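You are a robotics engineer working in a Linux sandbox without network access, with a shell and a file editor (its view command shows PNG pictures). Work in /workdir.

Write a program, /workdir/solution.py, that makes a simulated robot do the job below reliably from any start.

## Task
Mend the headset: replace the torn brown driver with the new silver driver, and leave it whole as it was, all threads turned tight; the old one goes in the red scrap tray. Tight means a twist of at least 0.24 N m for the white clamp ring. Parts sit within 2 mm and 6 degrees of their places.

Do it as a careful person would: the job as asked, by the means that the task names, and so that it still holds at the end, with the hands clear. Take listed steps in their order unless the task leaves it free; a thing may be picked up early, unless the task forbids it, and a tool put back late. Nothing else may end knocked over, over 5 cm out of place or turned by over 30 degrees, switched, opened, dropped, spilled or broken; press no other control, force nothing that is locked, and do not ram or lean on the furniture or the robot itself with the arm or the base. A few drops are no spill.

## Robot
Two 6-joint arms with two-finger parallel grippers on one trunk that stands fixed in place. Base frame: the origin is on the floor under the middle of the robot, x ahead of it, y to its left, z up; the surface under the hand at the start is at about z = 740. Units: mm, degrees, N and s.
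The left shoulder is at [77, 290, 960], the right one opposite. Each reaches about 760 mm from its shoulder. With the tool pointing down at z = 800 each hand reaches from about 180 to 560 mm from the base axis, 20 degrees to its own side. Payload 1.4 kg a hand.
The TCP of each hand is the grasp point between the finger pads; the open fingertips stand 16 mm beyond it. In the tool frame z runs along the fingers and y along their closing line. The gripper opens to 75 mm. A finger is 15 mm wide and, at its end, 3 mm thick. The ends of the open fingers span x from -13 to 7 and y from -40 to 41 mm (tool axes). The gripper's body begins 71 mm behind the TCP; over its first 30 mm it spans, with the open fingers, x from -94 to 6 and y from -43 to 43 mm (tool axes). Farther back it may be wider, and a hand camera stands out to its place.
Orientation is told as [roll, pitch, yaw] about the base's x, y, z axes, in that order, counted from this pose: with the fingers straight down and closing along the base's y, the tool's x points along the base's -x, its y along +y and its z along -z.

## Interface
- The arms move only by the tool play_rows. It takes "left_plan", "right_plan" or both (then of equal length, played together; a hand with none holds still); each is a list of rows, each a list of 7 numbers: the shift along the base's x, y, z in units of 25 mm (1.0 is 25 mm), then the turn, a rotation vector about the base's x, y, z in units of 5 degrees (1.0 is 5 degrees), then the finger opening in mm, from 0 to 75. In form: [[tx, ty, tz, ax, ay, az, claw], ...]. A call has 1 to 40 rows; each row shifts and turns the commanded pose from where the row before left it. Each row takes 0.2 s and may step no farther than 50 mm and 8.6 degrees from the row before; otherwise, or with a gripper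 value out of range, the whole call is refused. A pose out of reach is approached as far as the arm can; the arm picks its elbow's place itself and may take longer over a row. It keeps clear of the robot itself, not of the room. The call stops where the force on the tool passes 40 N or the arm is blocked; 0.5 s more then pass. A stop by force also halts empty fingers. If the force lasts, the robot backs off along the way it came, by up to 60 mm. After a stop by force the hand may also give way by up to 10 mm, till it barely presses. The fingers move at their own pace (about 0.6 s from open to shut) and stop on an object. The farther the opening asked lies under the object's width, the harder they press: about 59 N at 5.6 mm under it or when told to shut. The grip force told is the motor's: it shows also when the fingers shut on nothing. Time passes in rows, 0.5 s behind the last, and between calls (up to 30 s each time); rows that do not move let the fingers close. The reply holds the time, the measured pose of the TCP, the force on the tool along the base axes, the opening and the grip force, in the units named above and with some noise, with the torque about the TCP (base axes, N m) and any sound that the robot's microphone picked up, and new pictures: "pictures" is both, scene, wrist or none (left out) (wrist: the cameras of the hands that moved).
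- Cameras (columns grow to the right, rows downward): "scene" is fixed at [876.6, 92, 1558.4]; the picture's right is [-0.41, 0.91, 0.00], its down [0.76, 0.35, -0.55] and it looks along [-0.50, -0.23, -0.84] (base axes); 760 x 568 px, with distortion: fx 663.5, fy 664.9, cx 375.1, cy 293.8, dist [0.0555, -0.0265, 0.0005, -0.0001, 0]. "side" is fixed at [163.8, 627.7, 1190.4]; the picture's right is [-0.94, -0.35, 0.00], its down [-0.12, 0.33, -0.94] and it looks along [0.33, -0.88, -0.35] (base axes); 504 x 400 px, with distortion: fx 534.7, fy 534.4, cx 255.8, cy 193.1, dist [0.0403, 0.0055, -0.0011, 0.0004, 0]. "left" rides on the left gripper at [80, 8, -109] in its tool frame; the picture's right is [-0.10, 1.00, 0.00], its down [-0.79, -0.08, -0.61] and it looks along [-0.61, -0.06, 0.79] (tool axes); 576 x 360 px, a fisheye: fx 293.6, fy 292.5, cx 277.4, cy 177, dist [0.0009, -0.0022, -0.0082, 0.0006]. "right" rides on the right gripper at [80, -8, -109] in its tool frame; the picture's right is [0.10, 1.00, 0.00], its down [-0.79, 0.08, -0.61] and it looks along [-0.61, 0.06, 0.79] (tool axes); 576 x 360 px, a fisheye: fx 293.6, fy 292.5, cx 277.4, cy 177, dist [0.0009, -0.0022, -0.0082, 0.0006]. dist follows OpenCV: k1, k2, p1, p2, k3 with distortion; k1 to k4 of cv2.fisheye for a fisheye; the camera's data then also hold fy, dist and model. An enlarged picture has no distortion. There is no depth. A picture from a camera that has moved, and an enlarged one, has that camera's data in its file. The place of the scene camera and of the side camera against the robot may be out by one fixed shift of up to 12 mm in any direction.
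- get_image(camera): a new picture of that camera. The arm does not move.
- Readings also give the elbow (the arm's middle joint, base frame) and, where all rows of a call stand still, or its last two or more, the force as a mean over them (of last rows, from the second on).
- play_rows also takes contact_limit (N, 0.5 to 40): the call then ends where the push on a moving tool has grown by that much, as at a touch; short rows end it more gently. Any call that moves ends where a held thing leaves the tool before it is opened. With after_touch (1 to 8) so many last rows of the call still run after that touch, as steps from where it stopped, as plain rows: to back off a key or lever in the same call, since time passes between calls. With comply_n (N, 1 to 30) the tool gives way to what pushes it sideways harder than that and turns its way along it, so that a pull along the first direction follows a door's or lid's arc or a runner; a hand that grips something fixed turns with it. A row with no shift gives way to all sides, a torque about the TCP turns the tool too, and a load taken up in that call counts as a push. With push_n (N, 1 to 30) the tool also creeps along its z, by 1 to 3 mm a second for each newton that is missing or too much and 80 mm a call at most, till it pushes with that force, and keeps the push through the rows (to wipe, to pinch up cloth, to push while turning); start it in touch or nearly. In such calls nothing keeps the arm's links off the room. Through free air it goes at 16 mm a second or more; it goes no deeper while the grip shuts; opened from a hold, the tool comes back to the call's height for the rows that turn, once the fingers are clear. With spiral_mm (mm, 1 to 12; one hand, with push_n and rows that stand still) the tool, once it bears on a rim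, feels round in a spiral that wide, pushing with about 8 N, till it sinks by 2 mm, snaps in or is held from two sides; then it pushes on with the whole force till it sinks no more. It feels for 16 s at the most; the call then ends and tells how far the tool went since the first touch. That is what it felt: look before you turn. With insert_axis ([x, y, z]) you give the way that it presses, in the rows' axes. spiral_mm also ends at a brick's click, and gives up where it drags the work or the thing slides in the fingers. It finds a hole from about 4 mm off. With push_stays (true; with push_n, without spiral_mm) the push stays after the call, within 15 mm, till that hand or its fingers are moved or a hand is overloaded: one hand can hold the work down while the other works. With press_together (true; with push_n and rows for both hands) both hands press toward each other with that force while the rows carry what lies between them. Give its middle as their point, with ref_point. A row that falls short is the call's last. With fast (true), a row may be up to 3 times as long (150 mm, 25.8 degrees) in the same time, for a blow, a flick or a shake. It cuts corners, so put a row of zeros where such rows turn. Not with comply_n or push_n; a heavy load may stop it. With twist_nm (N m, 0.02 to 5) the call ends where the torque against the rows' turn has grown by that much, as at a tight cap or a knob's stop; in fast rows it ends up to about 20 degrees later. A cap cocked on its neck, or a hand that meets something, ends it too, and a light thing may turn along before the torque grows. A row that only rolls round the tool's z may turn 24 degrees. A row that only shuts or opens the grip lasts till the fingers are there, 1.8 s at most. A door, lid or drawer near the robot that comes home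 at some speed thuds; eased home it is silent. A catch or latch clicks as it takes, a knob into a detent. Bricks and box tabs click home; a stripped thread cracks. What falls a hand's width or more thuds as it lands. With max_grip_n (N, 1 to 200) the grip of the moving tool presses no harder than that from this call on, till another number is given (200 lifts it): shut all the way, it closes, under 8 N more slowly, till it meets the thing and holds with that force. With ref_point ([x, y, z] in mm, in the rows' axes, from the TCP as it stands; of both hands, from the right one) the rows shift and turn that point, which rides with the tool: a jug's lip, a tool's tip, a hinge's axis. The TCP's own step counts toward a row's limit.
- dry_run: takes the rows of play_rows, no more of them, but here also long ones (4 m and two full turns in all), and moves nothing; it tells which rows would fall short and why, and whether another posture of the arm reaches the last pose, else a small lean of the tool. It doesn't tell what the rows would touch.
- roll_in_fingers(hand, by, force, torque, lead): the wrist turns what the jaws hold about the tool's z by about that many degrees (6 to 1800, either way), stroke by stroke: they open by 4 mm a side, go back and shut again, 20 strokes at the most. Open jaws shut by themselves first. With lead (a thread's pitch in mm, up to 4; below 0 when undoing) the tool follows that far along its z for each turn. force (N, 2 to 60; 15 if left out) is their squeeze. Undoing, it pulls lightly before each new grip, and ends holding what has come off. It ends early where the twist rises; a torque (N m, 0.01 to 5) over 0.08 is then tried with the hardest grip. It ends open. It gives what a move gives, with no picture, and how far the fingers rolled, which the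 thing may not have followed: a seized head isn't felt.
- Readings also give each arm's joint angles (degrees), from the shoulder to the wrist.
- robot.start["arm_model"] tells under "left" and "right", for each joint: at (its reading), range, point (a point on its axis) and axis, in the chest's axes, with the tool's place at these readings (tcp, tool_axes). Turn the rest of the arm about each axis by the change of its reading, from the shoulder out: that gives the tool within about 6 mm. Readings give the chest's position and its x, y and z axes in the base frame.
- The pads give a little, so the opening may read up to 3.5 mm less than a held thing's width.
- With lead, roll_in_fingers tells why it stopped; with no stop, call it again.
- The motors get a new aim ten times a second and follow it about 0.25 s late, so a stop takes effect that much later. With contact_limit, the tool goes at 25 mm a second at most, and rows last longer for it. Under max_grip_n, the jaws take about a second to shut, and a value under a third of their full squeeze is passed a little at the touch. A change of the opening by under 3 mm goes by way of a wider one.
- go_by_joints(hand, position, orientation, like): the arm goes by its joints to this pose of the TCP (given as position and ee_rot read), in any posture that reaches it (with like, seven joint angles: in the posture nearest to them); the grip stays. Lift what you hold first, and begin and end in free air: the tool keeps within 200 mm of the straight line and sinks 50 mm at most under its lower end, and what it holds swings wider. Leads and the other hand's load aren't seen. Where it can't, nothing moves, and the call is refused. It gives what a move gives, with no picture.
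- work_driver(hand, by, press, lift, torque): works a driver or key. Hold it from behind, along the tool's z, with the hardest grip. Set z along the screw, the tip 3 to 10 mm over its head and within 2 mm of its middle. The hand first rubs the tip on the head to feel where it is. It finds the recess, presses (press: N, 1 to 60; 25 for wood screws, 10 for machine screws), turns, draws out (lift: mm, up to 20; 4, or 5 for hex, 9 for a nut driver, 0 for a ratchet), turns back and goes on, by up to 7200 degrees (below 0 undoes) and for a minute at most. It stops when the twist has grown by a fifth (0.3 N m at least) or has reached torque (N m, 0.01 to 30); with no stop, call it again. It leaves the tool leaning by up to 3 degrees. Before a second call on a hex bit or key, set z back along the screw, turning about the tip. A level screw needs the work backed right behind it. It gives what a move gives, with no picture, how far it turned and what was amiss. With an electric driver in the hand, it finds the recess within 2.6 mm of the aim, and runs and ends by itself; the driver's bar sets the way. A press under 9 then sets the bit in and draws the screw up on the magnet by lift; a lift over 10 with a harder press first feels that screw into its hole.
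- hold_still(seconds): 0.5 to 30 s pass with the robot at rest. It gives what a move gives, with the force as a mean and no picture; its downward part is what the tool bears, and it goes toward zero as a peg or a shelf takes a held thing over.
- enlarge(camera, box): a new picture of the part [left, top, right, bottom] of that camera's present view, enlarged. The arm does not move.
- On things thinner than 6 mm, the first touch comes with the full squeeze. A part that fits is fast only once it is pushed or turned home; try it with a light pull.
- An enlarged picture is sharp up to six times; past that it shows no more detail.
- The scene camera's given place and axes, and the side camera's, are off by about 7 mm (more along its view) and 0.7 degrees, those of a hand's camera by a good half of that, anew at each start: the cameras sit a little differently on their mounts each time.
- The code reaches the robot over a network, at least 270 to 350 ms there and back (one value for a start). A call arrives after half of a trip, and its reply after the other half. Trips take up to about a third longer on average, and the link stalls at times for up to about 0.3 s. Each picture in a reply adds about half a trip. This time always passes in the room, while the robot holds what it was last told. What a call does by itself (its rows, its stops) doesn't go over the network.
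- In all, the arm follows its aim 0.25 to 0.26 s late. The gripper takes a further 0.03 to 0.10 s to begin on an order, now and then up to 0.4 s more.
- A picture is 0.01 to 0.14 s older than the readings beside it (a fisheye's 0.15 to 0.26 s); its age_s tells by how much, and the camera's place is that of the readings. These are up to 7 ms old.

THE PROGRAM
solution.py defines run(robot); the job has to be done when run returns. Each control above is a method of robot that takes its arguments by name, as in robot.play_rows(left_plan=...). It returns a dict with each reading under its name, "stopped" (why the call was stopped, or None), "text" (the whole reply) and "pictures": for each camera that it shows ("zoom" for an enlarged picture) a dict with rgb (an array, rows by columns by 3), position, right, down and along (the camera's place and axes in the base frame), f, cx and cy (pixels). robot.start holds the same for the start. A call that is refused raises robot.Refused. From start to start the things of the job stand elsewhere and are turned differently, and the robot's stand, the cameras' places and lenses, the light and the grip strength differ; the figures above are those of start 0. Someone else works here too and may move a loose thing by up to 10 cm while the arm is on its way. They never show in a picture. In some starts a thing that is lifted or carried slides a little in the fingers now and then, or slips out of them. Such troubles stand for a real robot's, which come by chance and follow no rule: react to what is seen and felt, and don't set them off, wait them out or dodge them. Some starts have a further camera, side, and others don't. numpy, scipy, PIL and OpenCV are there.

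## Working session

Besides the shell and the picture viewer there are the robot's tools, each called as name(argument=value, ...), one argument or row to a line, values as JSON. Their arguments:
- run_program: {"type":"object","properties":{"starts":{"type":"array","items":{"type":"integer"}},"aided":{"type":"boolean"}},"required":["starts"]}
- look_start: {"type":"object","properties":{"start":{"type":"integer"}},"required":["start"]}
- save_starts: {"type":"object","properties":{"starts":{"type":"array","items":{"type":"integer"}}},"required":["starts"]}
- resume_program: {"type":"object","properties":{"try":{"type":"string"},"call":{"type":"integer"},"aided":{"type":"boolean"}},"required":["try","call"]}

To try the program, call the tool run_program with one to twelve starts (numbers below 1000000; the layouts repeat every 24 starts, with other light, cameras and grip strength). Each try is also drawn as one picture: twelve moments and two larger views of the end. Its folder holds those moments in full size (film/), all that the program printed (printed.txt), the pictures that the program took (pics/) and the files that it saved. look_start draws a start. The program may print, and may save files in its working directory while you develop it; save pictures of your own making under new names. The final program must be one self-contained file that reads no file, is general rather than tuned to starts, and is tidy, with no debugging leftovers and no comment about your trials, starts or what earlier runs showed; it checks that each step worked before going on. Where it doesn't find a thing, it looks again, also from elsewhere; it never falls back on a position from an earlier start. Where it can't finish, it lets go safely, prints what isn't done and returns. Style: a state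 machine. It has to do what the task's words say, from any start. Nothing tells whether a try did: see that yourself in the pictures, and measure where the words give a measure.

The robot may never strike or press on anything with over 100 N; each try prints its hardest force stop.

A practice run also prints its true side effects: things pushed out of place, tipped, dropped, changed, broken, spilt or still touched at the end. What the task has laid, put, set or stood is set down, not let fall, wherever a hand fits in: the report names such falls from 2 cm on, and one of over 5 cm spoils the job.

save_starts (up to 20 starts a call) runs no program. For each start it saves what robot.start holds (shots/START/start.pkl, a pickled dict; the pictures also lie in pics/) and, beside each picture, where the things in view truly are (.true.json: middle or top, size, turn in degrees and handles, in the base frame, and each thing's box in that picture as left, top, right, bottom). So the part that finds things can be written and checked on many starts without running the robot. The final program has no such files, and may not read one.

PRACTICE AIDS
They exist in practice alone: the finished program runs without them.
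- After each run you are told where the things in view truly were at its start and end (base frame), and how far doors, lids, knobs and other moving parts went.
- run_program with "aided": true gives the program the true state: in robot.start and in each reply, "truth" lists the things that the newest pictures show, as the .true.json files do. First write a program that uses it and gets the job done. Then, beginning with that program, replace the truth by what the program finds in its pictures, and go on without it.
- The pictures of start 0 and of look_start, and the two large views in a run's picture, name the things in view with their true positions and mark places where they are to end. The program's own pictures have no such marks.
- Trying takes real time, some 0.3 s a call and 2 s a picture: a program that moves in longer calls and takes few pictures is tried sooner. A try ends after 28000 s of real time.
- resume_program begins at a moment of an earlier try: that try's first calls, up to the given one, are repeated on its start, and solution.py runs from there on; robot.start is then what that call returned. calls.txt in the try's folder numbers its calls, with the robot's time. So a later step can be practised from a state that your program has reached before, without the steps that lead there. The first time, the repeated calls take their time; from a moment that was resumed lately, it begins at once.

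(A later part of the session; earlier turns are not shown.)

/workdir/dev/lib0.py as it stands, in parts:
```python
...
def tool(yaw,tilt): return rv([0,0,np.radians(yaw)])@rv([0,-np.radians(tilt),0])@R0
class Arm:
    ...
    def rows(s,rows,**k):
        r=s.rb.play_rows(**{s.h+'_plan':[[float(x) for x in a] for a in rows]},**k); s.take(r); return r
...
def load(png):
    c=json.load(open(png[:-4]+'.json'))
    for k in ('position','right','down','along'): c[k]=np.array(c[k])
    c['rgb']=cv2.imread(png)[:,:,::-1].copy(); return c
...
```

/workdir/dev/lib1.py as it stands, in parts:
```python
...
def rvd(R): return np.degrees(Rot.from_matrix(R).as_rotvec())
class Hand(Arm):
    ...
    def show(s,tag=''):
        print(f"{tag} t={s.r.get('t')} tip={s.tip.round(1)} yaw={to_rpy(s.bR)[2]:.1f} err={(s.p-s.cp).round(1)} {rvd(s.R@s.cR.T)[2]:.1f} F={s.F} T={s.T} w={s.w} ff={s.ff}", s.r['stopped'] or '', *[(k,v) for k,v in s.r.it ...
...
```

View /workdir/start0/pics/000_scene.png

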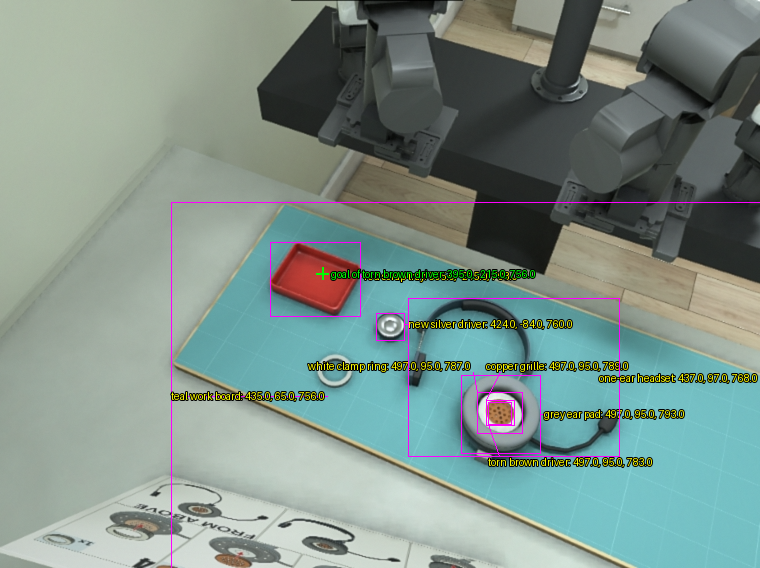

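```bash
cd /workdir; cat runs/012_start0/printed.txt | cut -c1-220 | head -80; ls runs/012_start0; cat shots/0/pics/*scene.true.json | head -c 2500
```

```text
go t=425.9 tip=[ 52.6 230.6  23.3] yaw=-24.6 err=[ 2.5  0.6 -1.7] 0.5 F=[0.2 0.3 1.9] T=[0.03 0.03 0.05] w=52.3 ff=59.3 
look tip=[ 53.7 231.3  26.1] rpy=[  0.9 -12.6 -24.9] dp=[ 2.1 -0.5  2. ] n=212
go t=431.4 tip=[ 54.9 230.9   3.5] yaw=-24.9 err=[3.6 0.2 0. ] 0.5 F=[-0.4  0.5  1.5] T=[ 0.01  0.   -0.01] w=52.3 ff=59.6 stopped in row 14 (left hand): the force on the tool changed by as much as was asked; the command
   truth grille[63 33 37] -89/0 ring[ 57 229   9] -55/2 torn[63 32 31] -88/0
look tip=[44.6 42.1 92.1] rpy=[ -0.8 -12.4 -24.6] dp=[ 0.9 -2.2  0.4] n=287
swing tip=[67.8 26.6 50.7] rpy=[ -0.2 -12.9 -24.6] dp=[ 0.2 -3.8  0.5] n=242
swing tip=[60.5 31.9 38.5] rpy=[ -0.2 -11.9 -24.9] dp=[-0.  -4.   0.1] n=218
swing tip=[65.  33.7 45.2] rpy=[ -0.3 -12.2 -24.8] dp=[-0.1 -3.8 -0.1] n=231
swing tip=[63.1 34.7 43.4] rpy=[ -0.2 -11.8 -24.8] dp=[ 0.5 -3.4  0.2] n=229
swing tip=[62.2 33.3 46.7] rpy=[ -0.1 -11.5 -24.9] dp=[-0.1 -3.5 -0.3] n=234
swing tip=[65.7 30.7 50.4] rpy=[ -0.3 -12.3 -24.8] dp=[-0.  -3.7  0. ] n=242
servo [63.5 33.  46. ] e [-2.22  2.31 -4.38]
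go t=461.0 tip=[66.7 30.1 44.6] yaw=-24.6 err=[ 4.5 -4.   7.9] 0.5 F=[ 0.6 -0.3  2.3] T=[-0.03  0.06  0.03] w=58.3 ff=0.1 
look tip=[66.9 30.3 44.7] rpy=[ -0.3 -12.9 -24.7] dp=[ 0.2 -3.7  0.3] n=229
go t=465.1 tip=[67.3 31.3 43.9] yaw=-24.7 err=[ 4.9 -2.9  7. ] 0.5 F=[-0.1 -0.2 -0.3] T=[-0.03  0.03  0.  ] w=0.3 ff=45.5 
look tip=[67.  31.6 43.7] rpy=[ -0.1 -12.8 -24.7] dp=[-0.1 -3.5  0.1] n=249
   truth grille[63 33 37] -89/0 ring[ 57 229   8] -55/0 torn[63 32 31] -88/0
go t=470.5 tip=[62.2 34.6 71.1] yaw=-24.7 err=[  0.5   0.  -10.7] 0.5 F=[-0.8  0.7 -0.7] T=[-0.07 -0.02  0.04] w=0.3 ff=45.5 
look tip=[62.  34.2 70.2] rpy=[ -0.  -10.9 -24.6] dp=[-0.3 -3.9 -0.7] n=278
   truth grille[63 33 37] -89/0 ring[ 57 229   8] -55/0 torn[63 32 31] -88/0
look tip=[ 51.9 312.1  77.7] rpy=[  1.7 -12.1 -24.6] dp=[1.5 0.  1.9] n=265
go t=481.5 tip=[ 53.3 310.1  20.7] yaw=-24.7 err=[ 3.2 -0.   5.7] 0.5 F=[-1.1 -0.9  0.1] T=[0.01 0.05 0.04] w=0.3 ff=45.1 
look tip=[ 54.2 310.2  20.6] rpy=[  0.8 -12.4 -24.6] dp=[2.3 0.  1.8] n=157
go t=484.8 tip=[ 53.9 310.   15.3] yaw=-24.6 err=[ 3.  -0.1  0. ] 0.5 F=[ 0.2  0.  -0.3] T=[ 0.03  0.   -0.01] w=0.3 ff=45.1 stopped in row 4 (left hand): the force on the tool changed by as much as was asked; the comman
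look tip=[ 53.7 310.2  14.7] rpy=[  0.6 -12.1 -24.6] dp=[2.1 0.3 1.1] n=159
   truth grille[63 33 37] -89/0 ring[ 57 229   8] -55/0 torn[63 32 31] -88/0
look tip=[46.2 41.3 93.5] rpy=[ -1.3 -12.2 -24.6] dp=[ 0.8 -2.   0.4] n=286
swing tip=[66.6 22.7 50.4] rpy=[ -0.2 -12.8 -25. ] dp=[-0.2 -4.1  0.2] n=241
swing tip=[62.6 35.3 38.4] rpy=[  0.1 -11.9 -24.8] dp=[ 0.1 -3.7 -0.2] n=232
swing tip=[61.7 35.4 41. ] rpy=[ -0.  -11.5 -24.9] dp=[ 0.1 -3.6 -0.4] n=225
swing tip=[62.7 32.4 50.3] rpy=[ -0.1 -11.6 -24.7] dp=[ 0.  -3.3 -0.1] n=247
swing tip=[66.7 30.5 50.6] rpy=[  0.1 -12.6 -24.9] dp=[-0.1 -3.8  0.1] n=240
swing tip=[60.2 33.  39.1] rpy=[ -0.2 -11.7 -24.8] dp=[-0.2 -3.8 -0.5] n=217
servo [63.5 33.  46. ] e [3.3  0.   6.91]
go t=518.6 tip=[64.4 32.1 37.9] yaw=-24.7 err=[ 4.7 -4.3  8.7] 0.5 F=[-0.2 -0.8  0.6] T=[ 0.    0.06 -0.03] w=54.2 ff=0.1 
look tip=[64.5 32.3 38.6] rpy=[ -0.2 -12.7 -24.7] dp=[-0.2 -3.7  0.3] n=216
go t=522.6 tip=[64.7 28.3 43.9] yaw=-25.2 err=[ 4.7 -8.1 13.9] 0.0 F=[-1.1 -1.   1.6] T=[-0.02  0.03  0.  ] w=0.1 ff=31.5 
look tip=[64.8 27.9 44.2] rpy=[ -0.3 -13.6 -25.3] dp=[-0.  -4.2  0.7] n=247
   truth grille[67 52 39] -120/14 ring[ 57 229   8] -55/0 torn[64 33 31] -89/0
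go t=527.6 tip=[57.6 34.5 55.9] yaw=-25.1 err=[-1.9 -1.7 -9.5] 0.2 F=[-1.2 -0.4 -0.8] T=[-0.05 -0.03  0.05] w=0.1 ff=31.9 
look tip=[57.4 34.7 54.6] rpy=[ -0.3 -10.9 -25. ] dp=[-0.4 -4.  -0.7] n=258
   truth grille[67 56 39] -121/15 ring[ 57 229   8] -55/0 torn[64 33 31] -89/0
look tip=[26.9 49.2 96.3] rpy=[ -0.2 -11.6 -25. ] dp=[-0.4 -4.4  0.3] n=328
SAVED drv t 533.8 call 284
a.pkl
a.png
b.pkl
b.png
c.pkl
c.png
calls.txt
d.pkl
d.png
drv_left.pkl
e.pkl
e.png
f.pkl
f.png
film
film.png
g.png
h.pkl
h.png
i.png
j.pkl
j.png
pics
printed.txt
solution.py
{"time_s": 0.0, "things": [{"name": "new silver driver", "centre": [424.0, -84.0, 760.0], "size": [40.0, 40.0, 16.0], "yaw": -74.0, "tilt": 0, "foot_top_z": [752.0, 768.0], "box": [376, 313, 404, 340]}, {"name": "copper grille", "centre": [497.0, 95.0, 789.0], "size": [45.0, 45.0, 6.0], "yaw": -90.0, "tilt": 0, "foot_top_z": [786.0, 792.0], "box": [486, 400, 514, 425]}, {"name": "white clamp ring", "centre": [497.0, 95.0, 787.0], "size": [54.0, 53.0, 15.0], "yaw": -90.0, "tilt": 0, "foot_top_z": [779.0, 794.0], "box": [477, 392, 522, 433]}, {"name": "grey ear pad", "centre": [497.0, 95.0, 793.0], "size": [95.0, 93.0, 29.0], "yaw": -90.0, "tilt": 0, "foot_top_z": [778.0, 807.0], "box": [461, 375, 540, 453]}, {"name": "torn brown driver", "centre": [497.0, 95.0, 783.0], "size": [40.0, 40.0, 16.0], "yaw": -90.0, "tilt": 0, "foot_top_z": [774.0, 791.0], "box": [488, 402, 511, 424]}, {"name": "scrap", "top": [395.0, -215.0, 756.0], "size": [104.0, 79.0], "yaw": -90.0}, {"name": "one-ear headset", "centre": [437.0, 97.0, 768.0], "size": [275.0, 212.0, 33.0], "yaw": -90.0, "tilt": 0, "foot_top_z": [752.0, 785.0], "box": [408, 298, 619, 456]}, {"name": "red scrap tray", "centre": [395.0, -215.0, 763.0], "size": [110.0, 85.0, 22.0], "yaw":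 -90.0, "tilt": 0, "foot_top_z": [752.0, 774.0], "box": [270, 242, 360, 316]}, {"name": "teal work board", "centre": [435.0, 65.0, 756.0], "size": [800.0, 320.0, 32.0], "yaw": -90.0, "tilt": 0, "foot_top_z": [740.0, 772.0], "box": [171, 202, 772, 591]}]}
```

```bash
cd /workdir; cat > dev/plot.py <<'E'
import numpy as np, cv2
def panel(series,title='',W=420,H=300,xl=None,yl=None,line=False):
    im=np.full((H,W,3),255,np.uint8); X=np.concatenate([s[0] for s in series]); Y=np.concatenate([s[1] for s in series])
    xl=xl or (X.min()-1e-6,X.max()+1e-6); yl=yl or (Y.min()-1e-6,Y.max()+1e-6)
    fx=lambda x:int(35+(x-xl[0])/(xl[1]-xl[0])*(W-45)); fy=lambda y:int(H-20-(y-yl[0])/(yl[1]-yl[0])*(H-40))
    def ticks(a,b):
        st=10**np.floor(np.log10((b-a)/4)); st*=[1,2,5,10][np.searchsorted([1.5,3.5,7.5],(b-a)/5/st)]
        return np.arange(np.ceil(a/st),np.floor(b/st)+1)*st
    for t in ticks(*xl): cv2.line(im,(fx(t),20),(fx(t),H-20),(120,120,120) if abs(t)<1e-9 else (225,225,225)); cv2.putText(im,f'{t:g}'[:6],(fx(t)-10,H-6),0,.33,(0,0,0))
    for t in ticks(*yl): cv2.line(im,(35,fy(t)),(W-10,fy(t)),(120,120,120) if abs(t)<1e-9 else (225,225,225)); cv2.putText(im,f'{t:g}'[:6],(0,fy(t)+3),0,.33,(0,0,0))
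    for (x,y),c in zip(series,[(200,0,0),(0,0,220),(0,150,0),(0,140,200),(160,0,160),(0,0,0)]*3):
        P=[(fx(a),fy(b)) for a,b in zip(x,y)]
        for p in P: cv2.circle(im,p,1 if line else 2,c,-1)
        if line: cv2.polylines(im,[np.array(P)],False,c)
    cv2.putText(im,title,(40,13),0,.45,(0,0,0)); return im
def grid(ims,cols,out='/workdir/dev/m.png'):
    while len(ims)%cols: ims.append(np.full_like(ims[0],255))
    cv2.imwrite(out,np.vstack([np.hstack(ims[i:i+cols]) for i in range(0,len(ims),cols)]))
E
cat > solution.py <<'E'
import sys; sys.path.insert(0,'/workdir/dev')
from lib1 import *
def run(robot):
    A=Arm(robot,'left'); K=Kin(robot.start,'left'); rng=np.random.default_rng(1); log=[]
    p0=np.array([490,100,860.]); R0_=tool(-25,14)
    A.go(p0,R0_,claw=60,still=2); q0=K.ik(p0,R0_,A.q[K.idx])[0]; print(q0,A.q)
    def rowto(q):
        p,R,_,_=K.fk(q); r=[*((p-A.cp)/25),*(rvd(R@A.cR.T)/5),60]; A.cp,A.cR=p,R; return r
    def ikk(p,R,q):
        for i in range(6):
            pp,RR,J,_=K.fk(q); q=q+np.degrees(np.linalg.solve(J,np.r_[p-pp,np.radians(rvd(R@RR.T))]))
        return q
    b=np.array([.35,.9,.4,.35,.35,.4]); q=ikk(A.p,A.R,q0); z=[0,0,0,0,0,0,60]
    for mode in (0,1,2):
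        for i in range(90):
            off=rng.uniform(-2.4,2.4,6)*b; off=np.where(np.abs(q-q0)>1.5,-np.sign(q-q0)*np.abs(off),off)
            if mode==0: rows=[rowto(q+off),z]
            elif mode==1: off*=1.5; rows=[rowto(q+off),rowto(q)]
            else: rows=[rowto(q+off*f) for f in (.25,.5,.75,1)]+[z]
            A.rows(rows); q1=ikk(A.p,A.R,q); log.append((mode,q,off,q1,A.q[K.idx],A.F,A.T,A.r['t'])); q=q1
            A.rows([rowto(q)]); q=ikk(A.p,A.R,q)
    pickle.dump(log,open('id.pkl','wb'))
E
```

```text
(no output)
```

run_program(
  starts=[0,7],
)

```text
start 0: the program ran to its end; ended at 667 s after 541 calls; force stops 0; side effects: none; picture: runs/013_start0/film.png
truly, at the start (base frame, mm): new silver driver middle [424.0, -84.0, 760.0], turned -74.0 degrees; copper grille middle [497.0, 95.0, 789.0], turned -90.0 degrees; white clamp ring middle [497.0, 95.0, 787.0], turned -90.0 degrees; grey ear pad middle [497.0, 95.0, 793.0], turned -90.0 degrees; torn brown driver middle [497.0, 95.0, 783.0], turned -90.0 degrees; scrap top [395.0, -215.0, 756.0], turned -90.0 degrees; one-ear headset middle [437.0, 97.0, 768.0], turned -90.0 degrees; red scrap tray middle [395.0, -215.0, 763.0], turned -90.0 degrees; teal work board middle [435.0, 65.0, 756.0], turned -90.0 degrees
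truly, at the end (base frame, mm): new silver driver middle [424.0, -84.0, 760.0], turned -74.0 degrees; copper grille middle [498.0, 94.0, 789.0], turned -90.0 degrees; white clamp ring middle [498.0, 94.0, 787.0], turned -90.0 degrees; grey ear pad middle [498.0, 94.0, 793.0], turned -90.0 degrees; torn brown driver middle [498.0, 94.0, 783.0], turned -90.0 degrees; scrap top [395.0, -215.0, 756.0], turned -90.0 degrees; one-ear headset middle [438.0, 97.0, 768.0], turned -90.0 degrees; teal work board middle [435.0, 65.0, 756.0], turned -90.0 degrees; red scrap tray middle [395.0, -215.0, 763.0], turned -90.0 degrees; headset leaflet middle [783.0, -31.0, 873.0], turned -80.0 degrees
go         t=2.9 left p=[483.8  99.9 861.4] rpy=[  0.2 -13.8 -24.8] err=[-6.2 -0.1  1.4] [0.26 0.1  0.25] F=[-4.3  1.2 -0.8] T=[ 0.04  0.02 -0.02] w=59.9 ff=0.0 stop=None
[24.95 45.97 66.83 53.2  89.99 -0.04] [25.3 44.6  0.  68.8 52.7 90.4  0.5]

start 7: the program ran to its end; ended at 676 s after 541 calls; force stops 0; side effects: none; picture: runs/013_start7/film.png
truly, at the start (base frame, mm): new silver driver middle [525.0, 12.0, 760.0], turned -110.0 degrees; copper grille middle [497.0, 195.0, 789.0], turned -90.0 degrees; white clamp ring middle [497.0, 195.0, 787.0], turned -90.0 degrees; grey ear pad middle [497.0, 195.0, 793.0], turned -90.0 degrees; torn brown driver middle [497.0, 195.0, 783.0], turned -90.0 degrees; scrap top [422.0, -57.0, 756.0], turned -179.0 degrees; red scrap tray middle [422.0, -57.0, 763.0], turned -179.0 degrees; one-ear headset middle [437.0, 197.0, 768.0], turned -90.0 degrees; teal work board middle [435.0, 165.0, 756.0], turned -90.0 degrees
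truly, at the end (base frame, mm): new silver driver middle [525.0, 12.0, 760.0], turned -110.0 degrees; copper grille middle [497.0, 195.0, 789.0], turned -90.0 degrees; white clamp ring middle [497.0, 195.0, 787.0], turned -90.0 degrees; grey ear pad middle [497.0, 195.0, 793.0], turned -90.0 degrees; torn brown driver middle [497.0, 195.0, 783.0], turned -90.0 degrees; scrap top [422.0, -57.0, 756.0], turned -179.0 degrees; one-ear headset middle [437.0, 197.0, 768.0], turned -90.0 degrees; teal work board middle [435.0, 165.0, 756.0], turned -90.0 degrees; red scrap tray middle [422.0, -57.0, 763.0], turned -179.0 degrees; headset leaflet middle [744.0, 149.0, 873.0], turned -97.0 degrees
go         t=3.3 left p=[486.9 103.5 859.2] rpy=[  0.  -13.5 -24.4] err=[-3.1  3.5 -0.8] [0.21 0.45 0.6 ] F=[-3.3  2.1 -1.1] T=[-0.04 -0.03  0.04] w=59.9 ff=0.1 stop=None
[24.94 45.96 66.85 53.18 89.98 -0.05] [24.7 45.4  0.  68.1 53.1 90.   0.3]
```

```bash
cd /workdir/dev; cat > t1.py <<'E'
import pickle,sys
from plot import *
ims=[]
for st in (0,7):
    L=pickle.load(open(f'/workdir/runs/013_start{st}/id.pkl','rb'))
    m=np.array([l[0] for l in L]); off=np.array([l[2] for l in L]); dq=np.array([l[3]-l[1] for l in L])
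    for j in range(6): ims.append(panel([(off[m==k,j],dq[m==k,j]) for k in (0,1,2)],f'start{st} J{j+1} step blue, pulse red, ramp green',W=480,H=300))
grid(ims,3)
E
python3 t1.py
```

```text
(no output)
```

View /workdir/dev/m.png

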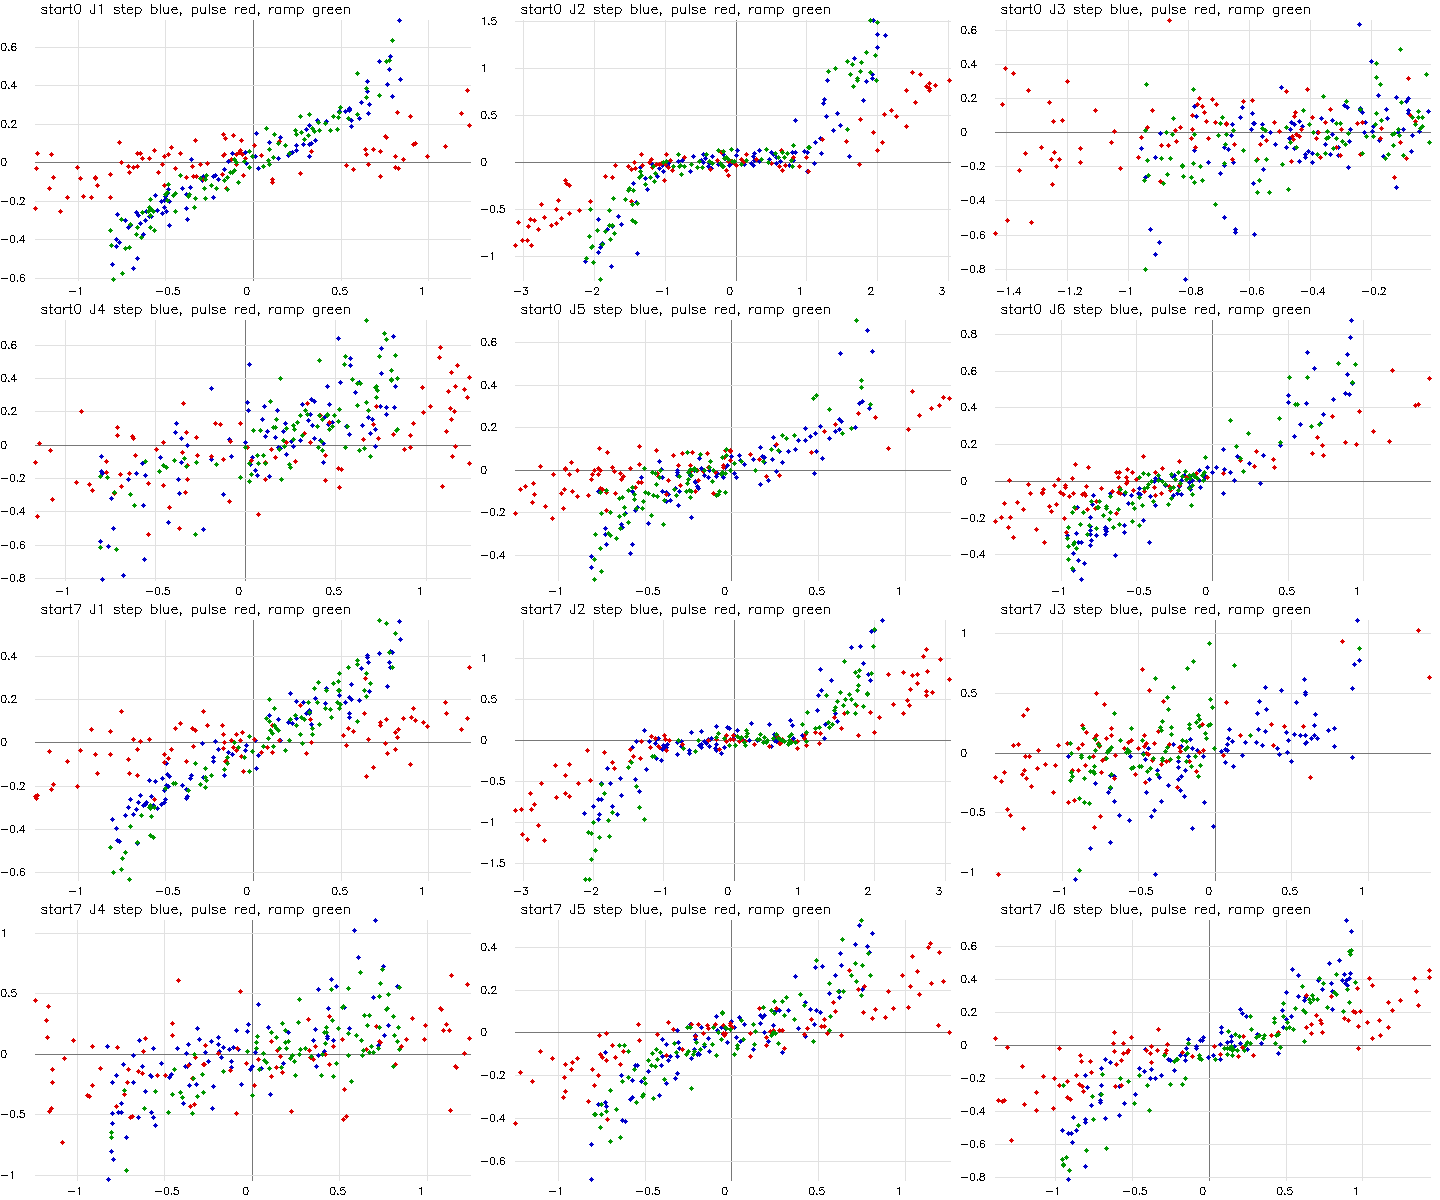

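```bash
cd /workdir/dev; cat > t1.py <<'E'
import pickle,sys
from plot import *
np.set_printoptions(precision=2,suppress=True,linewidth=200)
ims=[]
for st in (0,7):
    L=pickle.load(open(f'/workdir/runs/013_start{st}/id.pkl','rb'))
    m=np.array([l[0] for l in L]); off=np.array([l[2] for l in L]); q=np.array([l[1] for l in L]); q1=np.array([l[3] for l in L]); qr=np.array([l[4] for l in L])
    d=q1-qr; print(d.mean(0),d.std(0),np.diff(d,axis=0).std(0)/1.41); print(qr[::30])
    cmd=q+off; k=np.where(m!=1)[0][1:]
    for j in range(6): ims.append(panel([((cmd[:,j]-d.mean(0)[j]-np.r_[0,qr[:-1,j]])[(m==k)&(np.arange(270)>0)],np.r_[0,np.diff(qr[:,j])][(m==k)&(np.arange(270)>0)]) for k in (0,2)],f'start{st} J{j+1}',W=400,H=250))
grid(ims,3)
E
python3 t1.py; sed -n 1,12p ../runs/013_start0/calls.txt | cut -c1-300
```

```text
[ 0.01  0.03 -0.06  0.03 -0.    0.01] [0.04 0.05 0.08 0.07 0.04 0.04] [0.04 0.05 0.08 0.07 0.04 0.04]
[[25.5 46.1 68.4 53.3 90.3  0.5]
 [26.2 46.6 71.  52.1 89.9  1.7]
 [26.  44.1 71.1 52.8 90.   0.5]
 [25.9 47.  70.4 51.5 91.5  2. ]
 [26.2 47.7 71.3 51.4 91.5  1.4]
 [25.8 48.  71.3 52.3 91.8  1.5]
 [26.3 47.6 71.4 52.5 91.4  1.6]
 [26.4 45.8 74.5 51.6 91.5  1.7]
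 [25.9 47.6 76.2 51.2 91.   1.8]]
[-0.01  0.03 -0.05  0.02 -0.01 -0.  ] [0.03 0.05 0.08 0.07 0.04 0.05] [0.03 0.05 0.08 0.06 0.04 0.05]
[[24.6 46.7 67.9 53.2 90.   0.2]
 [25.6 47.6 66.  54.8 88.9  0.9]
 [25.3 44.5 66.2 54.9 89.3 -1. ]
 [25.5 47.6 66.1 54.5 89.8  0. ]
 [25.6 46.5 70.2 51.7 90.6  0.7]
 [24.3 47.2 69.1 54.3 91.4  1. ]
 [26.3 47.9 68.7 52.7 91.1  0.9]
 [25.3 43.6 70.4 51.5 91.5 -0.3]
 [23.1 44.4 77.2 51.2 90.8 -1.5]]
1 2.9 s play_rows
2 4.2 s play_rows
3 5.2 s play_rows
4 6.4 s play_rows
5 7.4 s play_rows
6 8.6 s play_rows
7 9.7 s play_rows
8 10.9 s play_rows
9 11.9 s play_rows
10 13.2 s play_rows
11 14.2 s play_rows
12 15.4 s play_rows
```

View /workdir/dev/m.png

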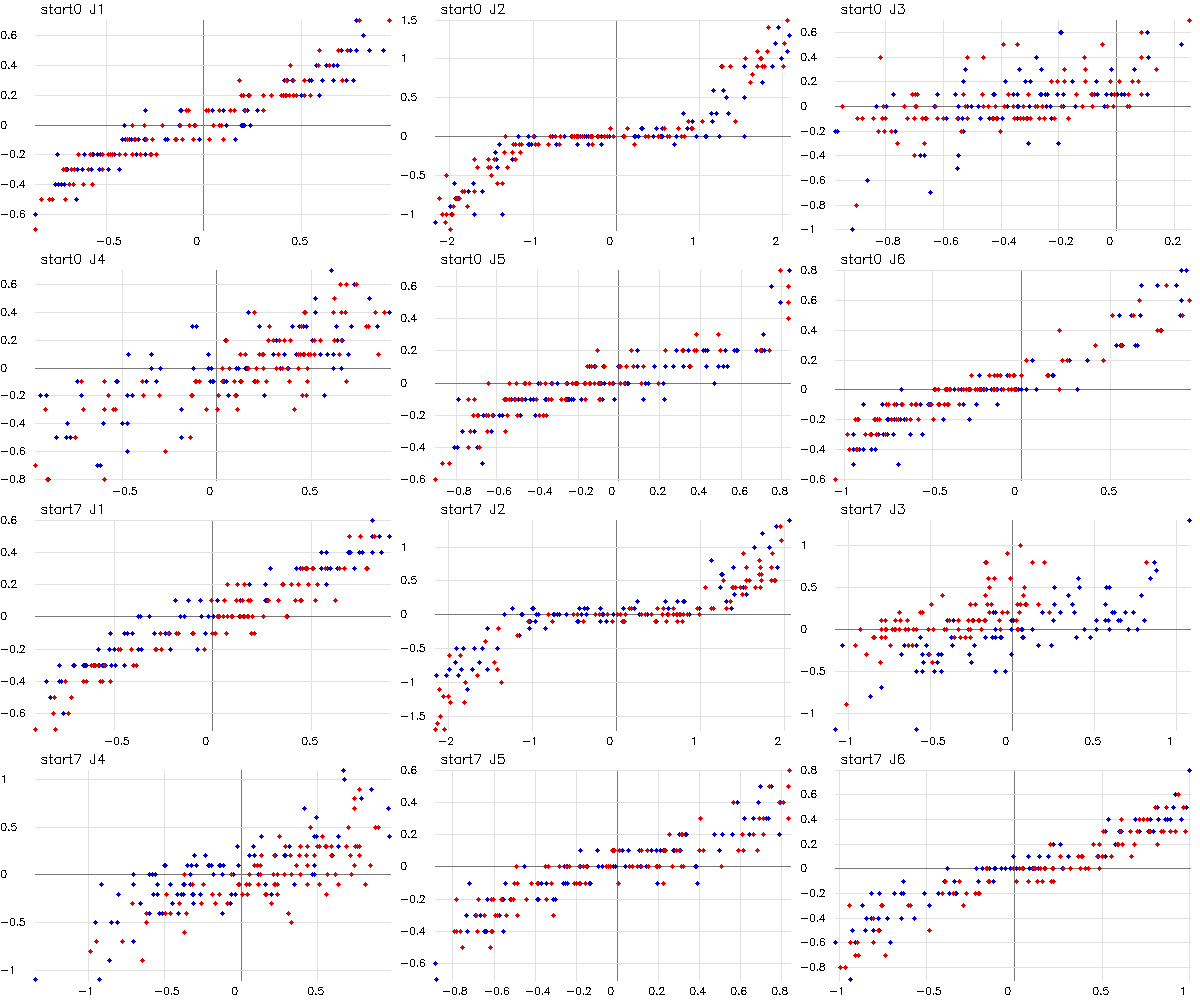

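```bash
cd /workdir; cat > solution.py <<'E'
import sys; sys.path.insert(0,'/workdir/dev')
from lib1 import *
def run(robot):
    A=Arm(robot,'left'); K=Kin(robot.start,'left'); log=[]
    p0=np.array([490,100,860.]); R0_=tool(-25,14)
    A.go(p0,R0_,claw=60,still=2); q0=K.ik(p0,R0_,A.q[K.idx])[0]
    def rowto(q):
        p,R,_,_=K.fk(q); r=[*((p-A.cp)/25),*(rvd(R@A.cR.T)/5),60]; A.cp,A.cR=p,R; return r
    b=np.array([1,2.2,1.3,1.2,1.2]); z=[0,0,0,0,0,0,60]
    rows=[]
    for a in (1,-.85,.7,-.55,.4,-.25,.12,0): rows+=[rowto(q0+a*np.r_[b,1]),z]
    A.rows(rows); A.show('shake'); print(q0,A.q)
    for j in range(5):
        for a in np.r_[np.linspace(0,1,11),np.linspace(1,-1,21)[1:],np.linspace(-1,.6,17)[1:],np.linspace(.6,0,7)[1:]]:
            q=q0.copy(); q[j]+=a*b[j]; A.rows([rowto(q)]); log.append((j,q,A.q[K.idx],A.p,A.R,A.F,A.T,K.fk(q)[2]))
        rows=[]
        for a in (1,-.85,.7,-.55,.4,-.25,.12,0): rows+=[rowto(q0+a*np.r_[b,1]),z]
        A.rows(rows); A.show('shake'); print(A.q[K.idx]-q0)
    pickle.dump(log,open('id.pkl','wb'))
E
```

```text
(no output)
```

run_program(
  starts=[0,7],
)

```text
start 0: the program crashed; ended at 3 s after 2 calls; force stops 0; side effects: none; picture: runs/014_start0/film.png
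truly, at the start (base frame, mm): new silver driver middle [424.0, -84.0, 760.0], turned -74.0 degrees; copper grille middle [497.0, 95.0, 789.0], turned -90.0 degrees; white clamp ring middle [497.0, 95.0, 787.0], turned -90.0 degrees; grey ear pad middle [497.0, 95.0, 793.0], turned -90.0 degrees; torn brown driver middle [497.0, 95.0, 783.0], turned -90.0 degrees; scrap top [395.0, -215.0, 756.0], turned -90.0 degrees; one-ear headset middle [437.0, 97.0, 768.0], turned -90.0 degrees; red scrap tray middle [395.0, -215.0, 763.0], turned -90.0 degrees; teal work board middle [435.0, 65.0, 756.0], turned -90.0 degrees
truly, at the end (base frame, mm): new silver driver middle [424.0, -84.0, 760.0], turned -74.0 degrees; copper grille middle [497.0, 95.0, 789.0], turned -90.0 degrees; white clamp ring middle [497.0, 95.0, 787.0], turned -90.0 degrees; grey ear pad middle [497.0, 95.0, 793.0], turned -90.0 degrees; torn brown driver middle [497.0, 95.0, 783.0], turned -90.0 degrees; scrap top [395.0, -215.0, 756.0], turned -90.0 degrees; one-ear headset middle [437.0, 97.0, 768.0], turned -90.0 degrees; teal work board middle [435.0, 65.0, 756.0], turned -90.0 degrees; red scrap tray middle [395.0, -215.0, 763.0], turned -90.0 degrees; headset leaflet middle [783.0, -31.0, 873.0], turned -80.0 degrees
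go         t=3.0 left p=[484.4  99.7 861.2] rpy=[  0.1 -13.7 -24.6] err=[-5.6 -0.3  1.2] [0.21 0.23 0.42] F=[-3.8  1.  -0.8] T=[ 0.03  0.02 -0.02] w=59.9 ff=0.0 stop=None
Traceback (most recent call last):
  File "solution.py", line 12, in run
    A.rows(rows); A.show('shake'); print(q0,A.q)
    ~~~~~~^^^^^^
  File "/workdir/dev/lib0.py", line 15, in rows
    r=s.rb.play_rows(**{s.h+'_plan':[[float(x) for x in a] for a in rows]},**k); s.take(r); return r
Refused: row 3 steps farther than a row can; nothing moved

start 7: the program crashed; ended at 4 s after 2 calls; force stops 0; side effects: none; picture: runs/014_start7/film.png
truly, at the start (base frame, mm): new silver driver middle [525.0, 12.0, 760.0], turned -110.0 degrees; copper grille middle [497.0, 195.0, 789.0], turned -90.0 degrees; white clamp ring middle [497.0, 195.0, 787.0], turned -90.0 degrees; grey ear pad middle [497.0, 195.0, 793.0], turned -90.0 degrees; torn brown driver middle [497.0, 195.0, 783.0], turned -90.0 degrees; scrap top [422.0, -57.0, 756.0], turned -179.0 degrees; red scrap tray middle [422.0, -57.0, 763.0], turned -179.0 degrees; one-ear headset middle [437.0, 197.0, 768.0], turned -90.0 degrees; teal work board middle [435.0, 165.0, 756.0], turned -90.0 degrees
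truly, at the end (base frame, mm): new silver driver middle [525.0, 12.0, 760.0], turned -110.0 degrees; copper grille middle [497.0, 195.0, 789.0], turned -90.0 degrees; white clamp ring middle [497.0, 195.0, 787.0], turned -90.0 degrees; grey ear pad middle [497.0, 195.0, 793.0], turned -90.0 degrees; torn brown driver middle [497.0, 195.0, 783.0], turned -90.0 degrees; scrap top [422.0, -57.0, 756.0], turned -179.0 degrees; one-ear headset middle [437.0, 197.0, 768.0], turned -90.0 degrees; teal work board middle [435.0, 165.0, 756.0], turned -90.0 degrees; red scrap tray middle [422.0, -57.0, 763.0], turned -179.0 degrees; headset leaflet middle [744.0, 149.0, 873.0], turned -97.0 degrees
go         t=3.3 left p=[487.5 102.6 859.7] rpy=[  0.  -13.8 -24.3] err=[-2.5  2.6 -0.3] [0.08 0.18 0.7 ] F=[-2.5  1.8 -0.9] T=[-0.06 -0.03  0.04] w=59.9 ff=0.1 stop=None
Traceback (most recent call last):
  File "solution.py", line 12, in run
    A.rows(rows); A.show('shake'); print(q0,A.q)
    ~~~~~~^^^^^^
  File "/workdir/dev/lib0.py", line 15, in rows
    r=s.rb.play_rows(**{s.h+'_plan':[[float(x) for x in a] for a in rows]},**k); s.take(r); return r
Refused: row 3 steps farther than a row can; nothing moved
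```

```bash
cd /workdir/dev; cat > t1.py <<'E'
import pickle,sys
from plot import *
ims=[]
for j in range(5):
  for st in (0,7):
    L=[l for l in pickle.load(open(f'/workdir/runs/014_start{st}/id.pkl','rb')) if l[0]==j]
    c=np.array([l[1][j] for l in L]); p=np.array([l[3] for l in L]); J=L[0][7][:3,j]*np.pi/180; qr=np.array([l[2][j] for l in L])
    ims.append(panel([(c-c[0],(p-p[0])@J/(J@J)+qr[0]-c[0]),(c-c[0],qr-c[0])],f'start{st} J{j+1} mm/deg {J.round(1)}',W=380,H=280,line=True))
grid(ims,4)
E
python3 t1.py
```

```text
Traceback (most recent call last):
  File "/workdir/dev/t1.py", line 6, in <module>
    L=[l for l in pickle.load(open(f'/workdir/runs/014_start{st}/id.pkl','rb')) if l[0]==j]
                              ~~~~^^^^^^^^^^^^^^^^^^^^^^^^^^^^^^^^^^^^^^^^^^^^
FileNotFoundError: [Errno 2] No such file or directory: '/workdir/runs/014_start0/id.pkl'
```

View /workdir/dev/m.png

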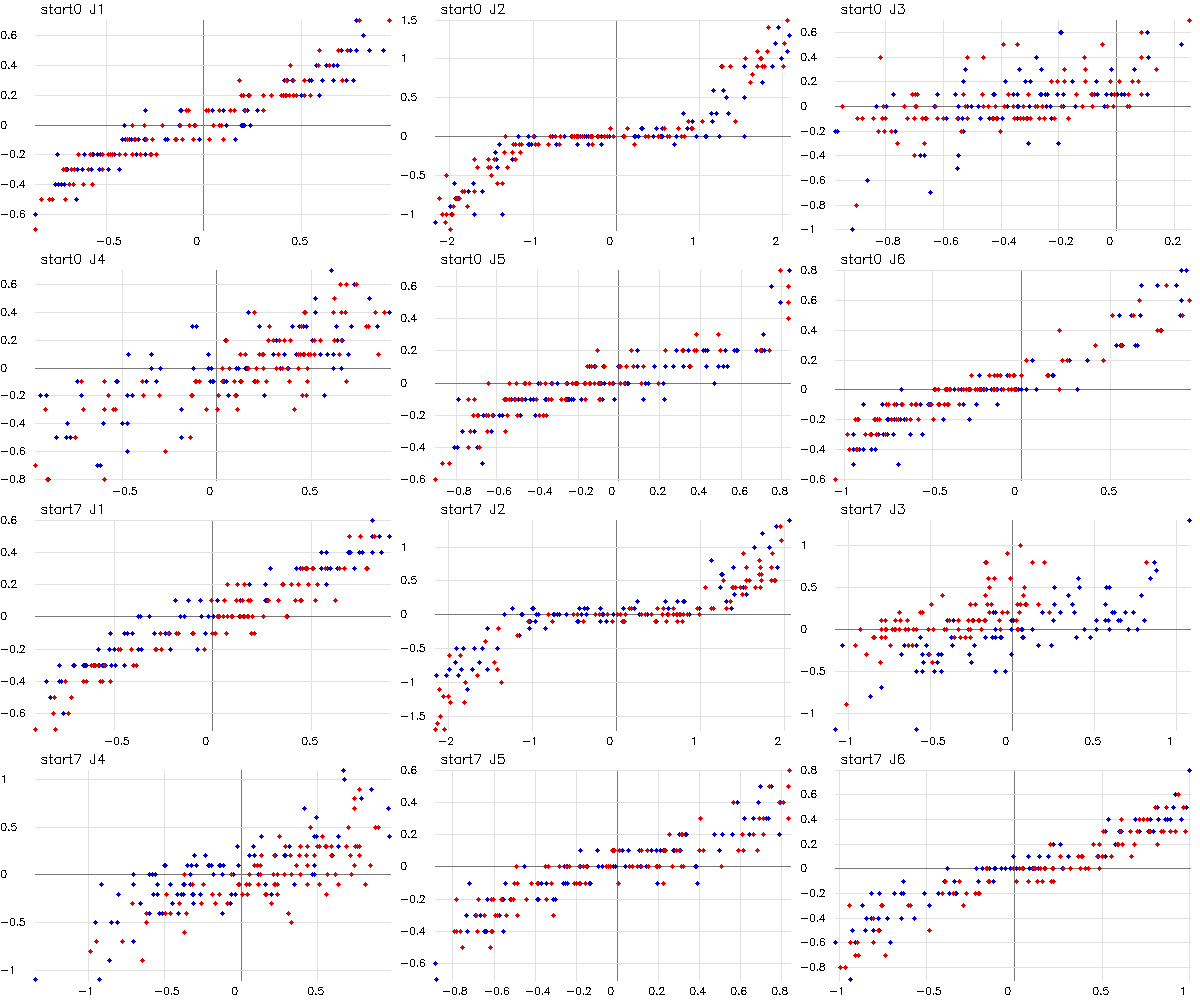

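```bash
cd /workdir; python3 - <<'E'
s=open('solution.py').read()
s=s.replace("rows+=[rowto(q0+a*np.r_[b,1]),z]","r=list(np.array(rowto(q0+a*np.r_[b,1]*[.8,.8,-.8,.8,.8,1]))/2); r[6]=60; rows+=[r,r]")
open('solution.py','w').write(s)
E
sed -i 's/014_start/015_start/' dev/t1.py
```

```text
(no output)
```

run_program(
  starts=[0,7],
)

```text
start 0: the program ran to its end; ended at 299 s after 272 calls; force stops 0; side effects: none; picture: runs/015_start0/film.png
truly, at the start (base frame, mm): new silver driver middle [424.0, -84.0, 760.0], turned -74.0 degrees; copper grille middle [497.0, 95.0, 789.0], turned -90.0 degrees; white clamp ring middle [497.0, 95.0, 787.0], turned -90.0 degrees; grey ear pad middle [497.0, 95.0, 793.0], turned -90.0 degrees; torn brown driver middle [497.0, 95.0, 783.0], turned -90.0 degrees; scrap top [395.0, -215.0, 756.0], turned -90.0 degrees; one-ear headset middle [437.0, 97.0, 768.0], turned -90.0 degrees; red scrap tray middle [395.0, -215.0, 763.0], turned -90.0 degrees; teal work board middle [435.0, 65.0, 756.0], turned -90.0 degrees
truly, at the end (base frame, mm): new silver driver middle [424.0, -84.0, 760.0], turned -74.0 degrees; copper grille middle [497.0, 95.0, 789.0], turned -90.0 degrees; white clamp ring middle [497.0, 95.0, 787.0], turned -90.0 degrees; grey ear pad middle [497.0, 95.0, 793.0], turned -90.0 degrees; torn brown driver middle [497.0, 95.0, 783.0], turned -90.0 degrees; scrap top [395.0, -215.0, 756.0], turned -90.0 degrees; one-ear headset middle [437.0, 97.0, 768.0], turned -90.0 degrees; teal work board middle [435.0, 65.0, 756.0], turned -90.0 degrees; red scrap tray middle [395.0, -215.0, 763.0], turned -90.0 degrees; headset leaflet middle [783.0, -31.0, 873.0], turned -80.0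 degrees
go         t=2.9 left p=[483.8  99.9 861.4] rpy=[  0.2 -13.8 -24.8] err=[-6.2 -0.1  1.4] [0.26 0.1  0.25] F=[-4.3  1.2 -0.8] T=[ 0.04  0.02 -0.02] w=59.9 ff=0.0 stop=None
shake      t=7.0 left p=[488.4 100.6 856.3] rpy=[  0.  -13.5 -24.9] err=[-1.6  0.6 -3.7] [0.21 0.45 0.1 ] F=[-1.8  1.1 -0.1] T=[-0.01 -0.04 -0.03] w=59.9 ff=0.1 stop=None
[24.95 45.97 66.83 53.2  89.99 -0.04] [25.  46.2  0.  67.2 53.1 90.1  0.1]
shake      t=65.3 left p=[487.8 100.3 855.2] rpy=[  0.  -13.5 -24.9] err=[-2.2  0.3 -4.8] [0.21 0.45 0.1 ] F=[ 0.3  0.1 -0.5] T=[ 0.    0.   -0.01] w=59.9 ff=0.1 stop=None
[ 0.05  0.13  0.77 -0.5   0.01  0.14]
shake      t=124.2 left p=[487.9 101.1 855.7] rpy=[ -0.  -13.4 -24.8] err=[-2.1  1.1 -4.3] [0.25 0.55 0.2 ] F=[ 3.6 -1.9 -0.2] T=[-0.01  0.03  0.02] w=59.9 ff=0.0 stop=None
[-0.05  0.13  0.67 -0.3   0.01  0.14]
shake      t=182.8 left p=[489.3 100.3 857.9] rpy=[ -0.  -13.8 -25. ] err=[-0.7  0.3 -2.1] [0.08 0.18 0.  ] F=[ 1.7 -0.7 -0.3] T=[-0.03  0.01 -0.03] w=59.9 ff=0.2 stop=None
[-0.05  0.03  0.37 -0.2   0.01 -0.06]
shake      t=240.8 left p=[489.  101.4 858.9] rpy=[  0.1 -13.6 -24.9] err=[-1.   1.4 -1.1] [0.26 0.32 0.12] F=[-1.9  1.3 -0.9] T=[-0.03 -0.05  0.01] w=59.9 ff=0.0 stop=None
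[-0.05  0.03  0.17  0.1   0.11  0.04]
shake      t=298.8 left p=[488.5 101.4 855.5] rpy=[ -0.  -13.4 -24.8] err=[-1.5  1.4 -4.5] [0.25 0.55 0.2 ] F=[ 2.4  0.  -0.3] T=[-0.02  0.05  0.03] w=59.9 ff=0.0 stop=None
[-0.05  0.33  0.47 -0.2   0.01  0.04]

start 7: the program ran to its end; ended at 305 s after 272 calls; force stops 0; side effects: none; picture: runs/015_start7/film.png
truly, at the start (base frame, mm): new silver driver middle [525.0, 12.0, 760.0], turned -110.0 degrees; copper grille middle [497.0, 195.0, 789.0], turned -90.0 degrees; white clamp ring middle [497.0, 195.0, 787.0], turned -90.0 degrees; grey ear pad middle [497.0, 195.0, 793.0], turned -90.0 degrees; torn brown driver middle [497.0, 195.0, 783.0], turned -90.0 degrees; scrap top [422.0, -57.0, 756.0], turned -179.0 degrees; red scrap tray middle [422.0, -57.0, 763.0], turned -179.0 degrees; one-ear headset middle [437.0, 197.0, 768.0], turned -90.0 degrees; teal work board middle [435.0, 165.0, 756.0], turned -90.0 degrees
truly, at the end (base frame, mm): new silver driver middle [525.0, 12.0, 760.0], turned -110.0 degrees; copper grille middle [497.0, 195.0, 789.0], turned -90.0 degrees; white clamp ring middle [497.0, 195.0, 787.0], turned -90.0 degrees; grey ear pad middle [497.0, 195.0, 793.0], turned -90.0 degrees; torn brown driver middle [497.0, 195.0, 783.0], turned -90.0 degrees; scrap top [422.0, -57.0, 756.0], turned -179.0 degrees; one-ear headset middle [437.0, 197.0, 768.0], turned -90.0 degrees; teal work board middle [435.0, 165.0, 756.0], turned -90.0 degrees; red scrap tray middle [422.0, -57.0, 763.0], turned -179.0 degrees; headset leaflet middle [744.0, 149.0, 873.0], turned -97.0 degrees
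go         t=3.3 left p=[487.5 102.6 859.7] rpy=[  0.  -13.8 -24.3] err=[-2.5  2.6 -0.3] [0.08 0.18 0.7 ] F=[-2.5  1.8 -0.9] T=[-0.06 -0.03  0.04] w=59.9 ff=0.1 stop=None
shake      t=7.5 left p=[488.3 101.  857.8] rpy=[  0.  -13.5 -24.9] err=[-1.7  1.  -2.2] [0.21 0.45 0.1 ] F=[-2.7  0.6 -0.1] T=[0.03 0.02 0.05] w=59.9 ff=0.1 stop=None
[24.94 45.96 66.85 53.18 89.98 -0.05] [24.9 46.1  0.  67.1 53.4 90.   0. ]
shake      t=67.2 left p=[488.9 100.5 859.1] rpy=[  0.1 -13.6 -25. ] err=[-1.1  0.5 -0.9] [0.26 0.32 0.02] F=[0.1 0.3 0.2] T=[ 0.    0.02 -0.02] w=59.9 ff=0.0 stop=None
[ 0.06  0.04  0.05  0.22  0.12 -0.05]
shake      t=126.4 left p=[490.3 100.4 858.2] rpy=[  0.2 -13.7 -25. ] err=[ 0.3  0.4 -1.8] [0.3  0.19 0.05] F=[ 2.2 -0.5  0.3] T=[ 0.   -0.03 -0.03] w=59.9 ff=0.0 stop=None
[ 0.06  0.34 -0.25  0.12  0.22 -0.05]
shake      t=185.7 left p=[489.6 101.3 857.6] rpy=[ -0.  -13.6 -25. ] err=[-0.4  1.3 -2.4] [ 0.17  0.36 -0.  ] F=[ 1.3 -0.8 -1.3] T=[-0.03  0.01  0.04] w=59.9 ff=0.0 stop=None
[-0.14  0.34  0.05  0.12  0.02 -0.15]
shake      t=245.4 left p=[489.4 101.1 859.9] rpy=[ -0.  -13.7 -25. ] err=[-0.6  1.1 -0.1] [ 0.13  0.27 -0.  ] F=[-1.9 -0.4 -0.5] T=[ 0.   -0.01  0.01] w=59.9 ff=0.1 stop=None
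[-0.14 -0.06 -0.05  0.32  0.02 -0.15]
shake      t=304.5 left p=[490.4 100.3 860.8] rpy=[ -0.  -13.9 -25. ] err=[0.4 0.3 0.8] [ 0.04  0.09 -0.  ] F=[-1.5  0.5 -0.3] T=[ 0.01 -0.03  0.  ] w=59.9 ff=0.1 stop=None
[-0.04  0.04 -0.35  0.32 -0.08 -0.15]
```

```bash
cd /workdir/dev; rm m.png; python3 t1.py
```

```text
(no output)
```

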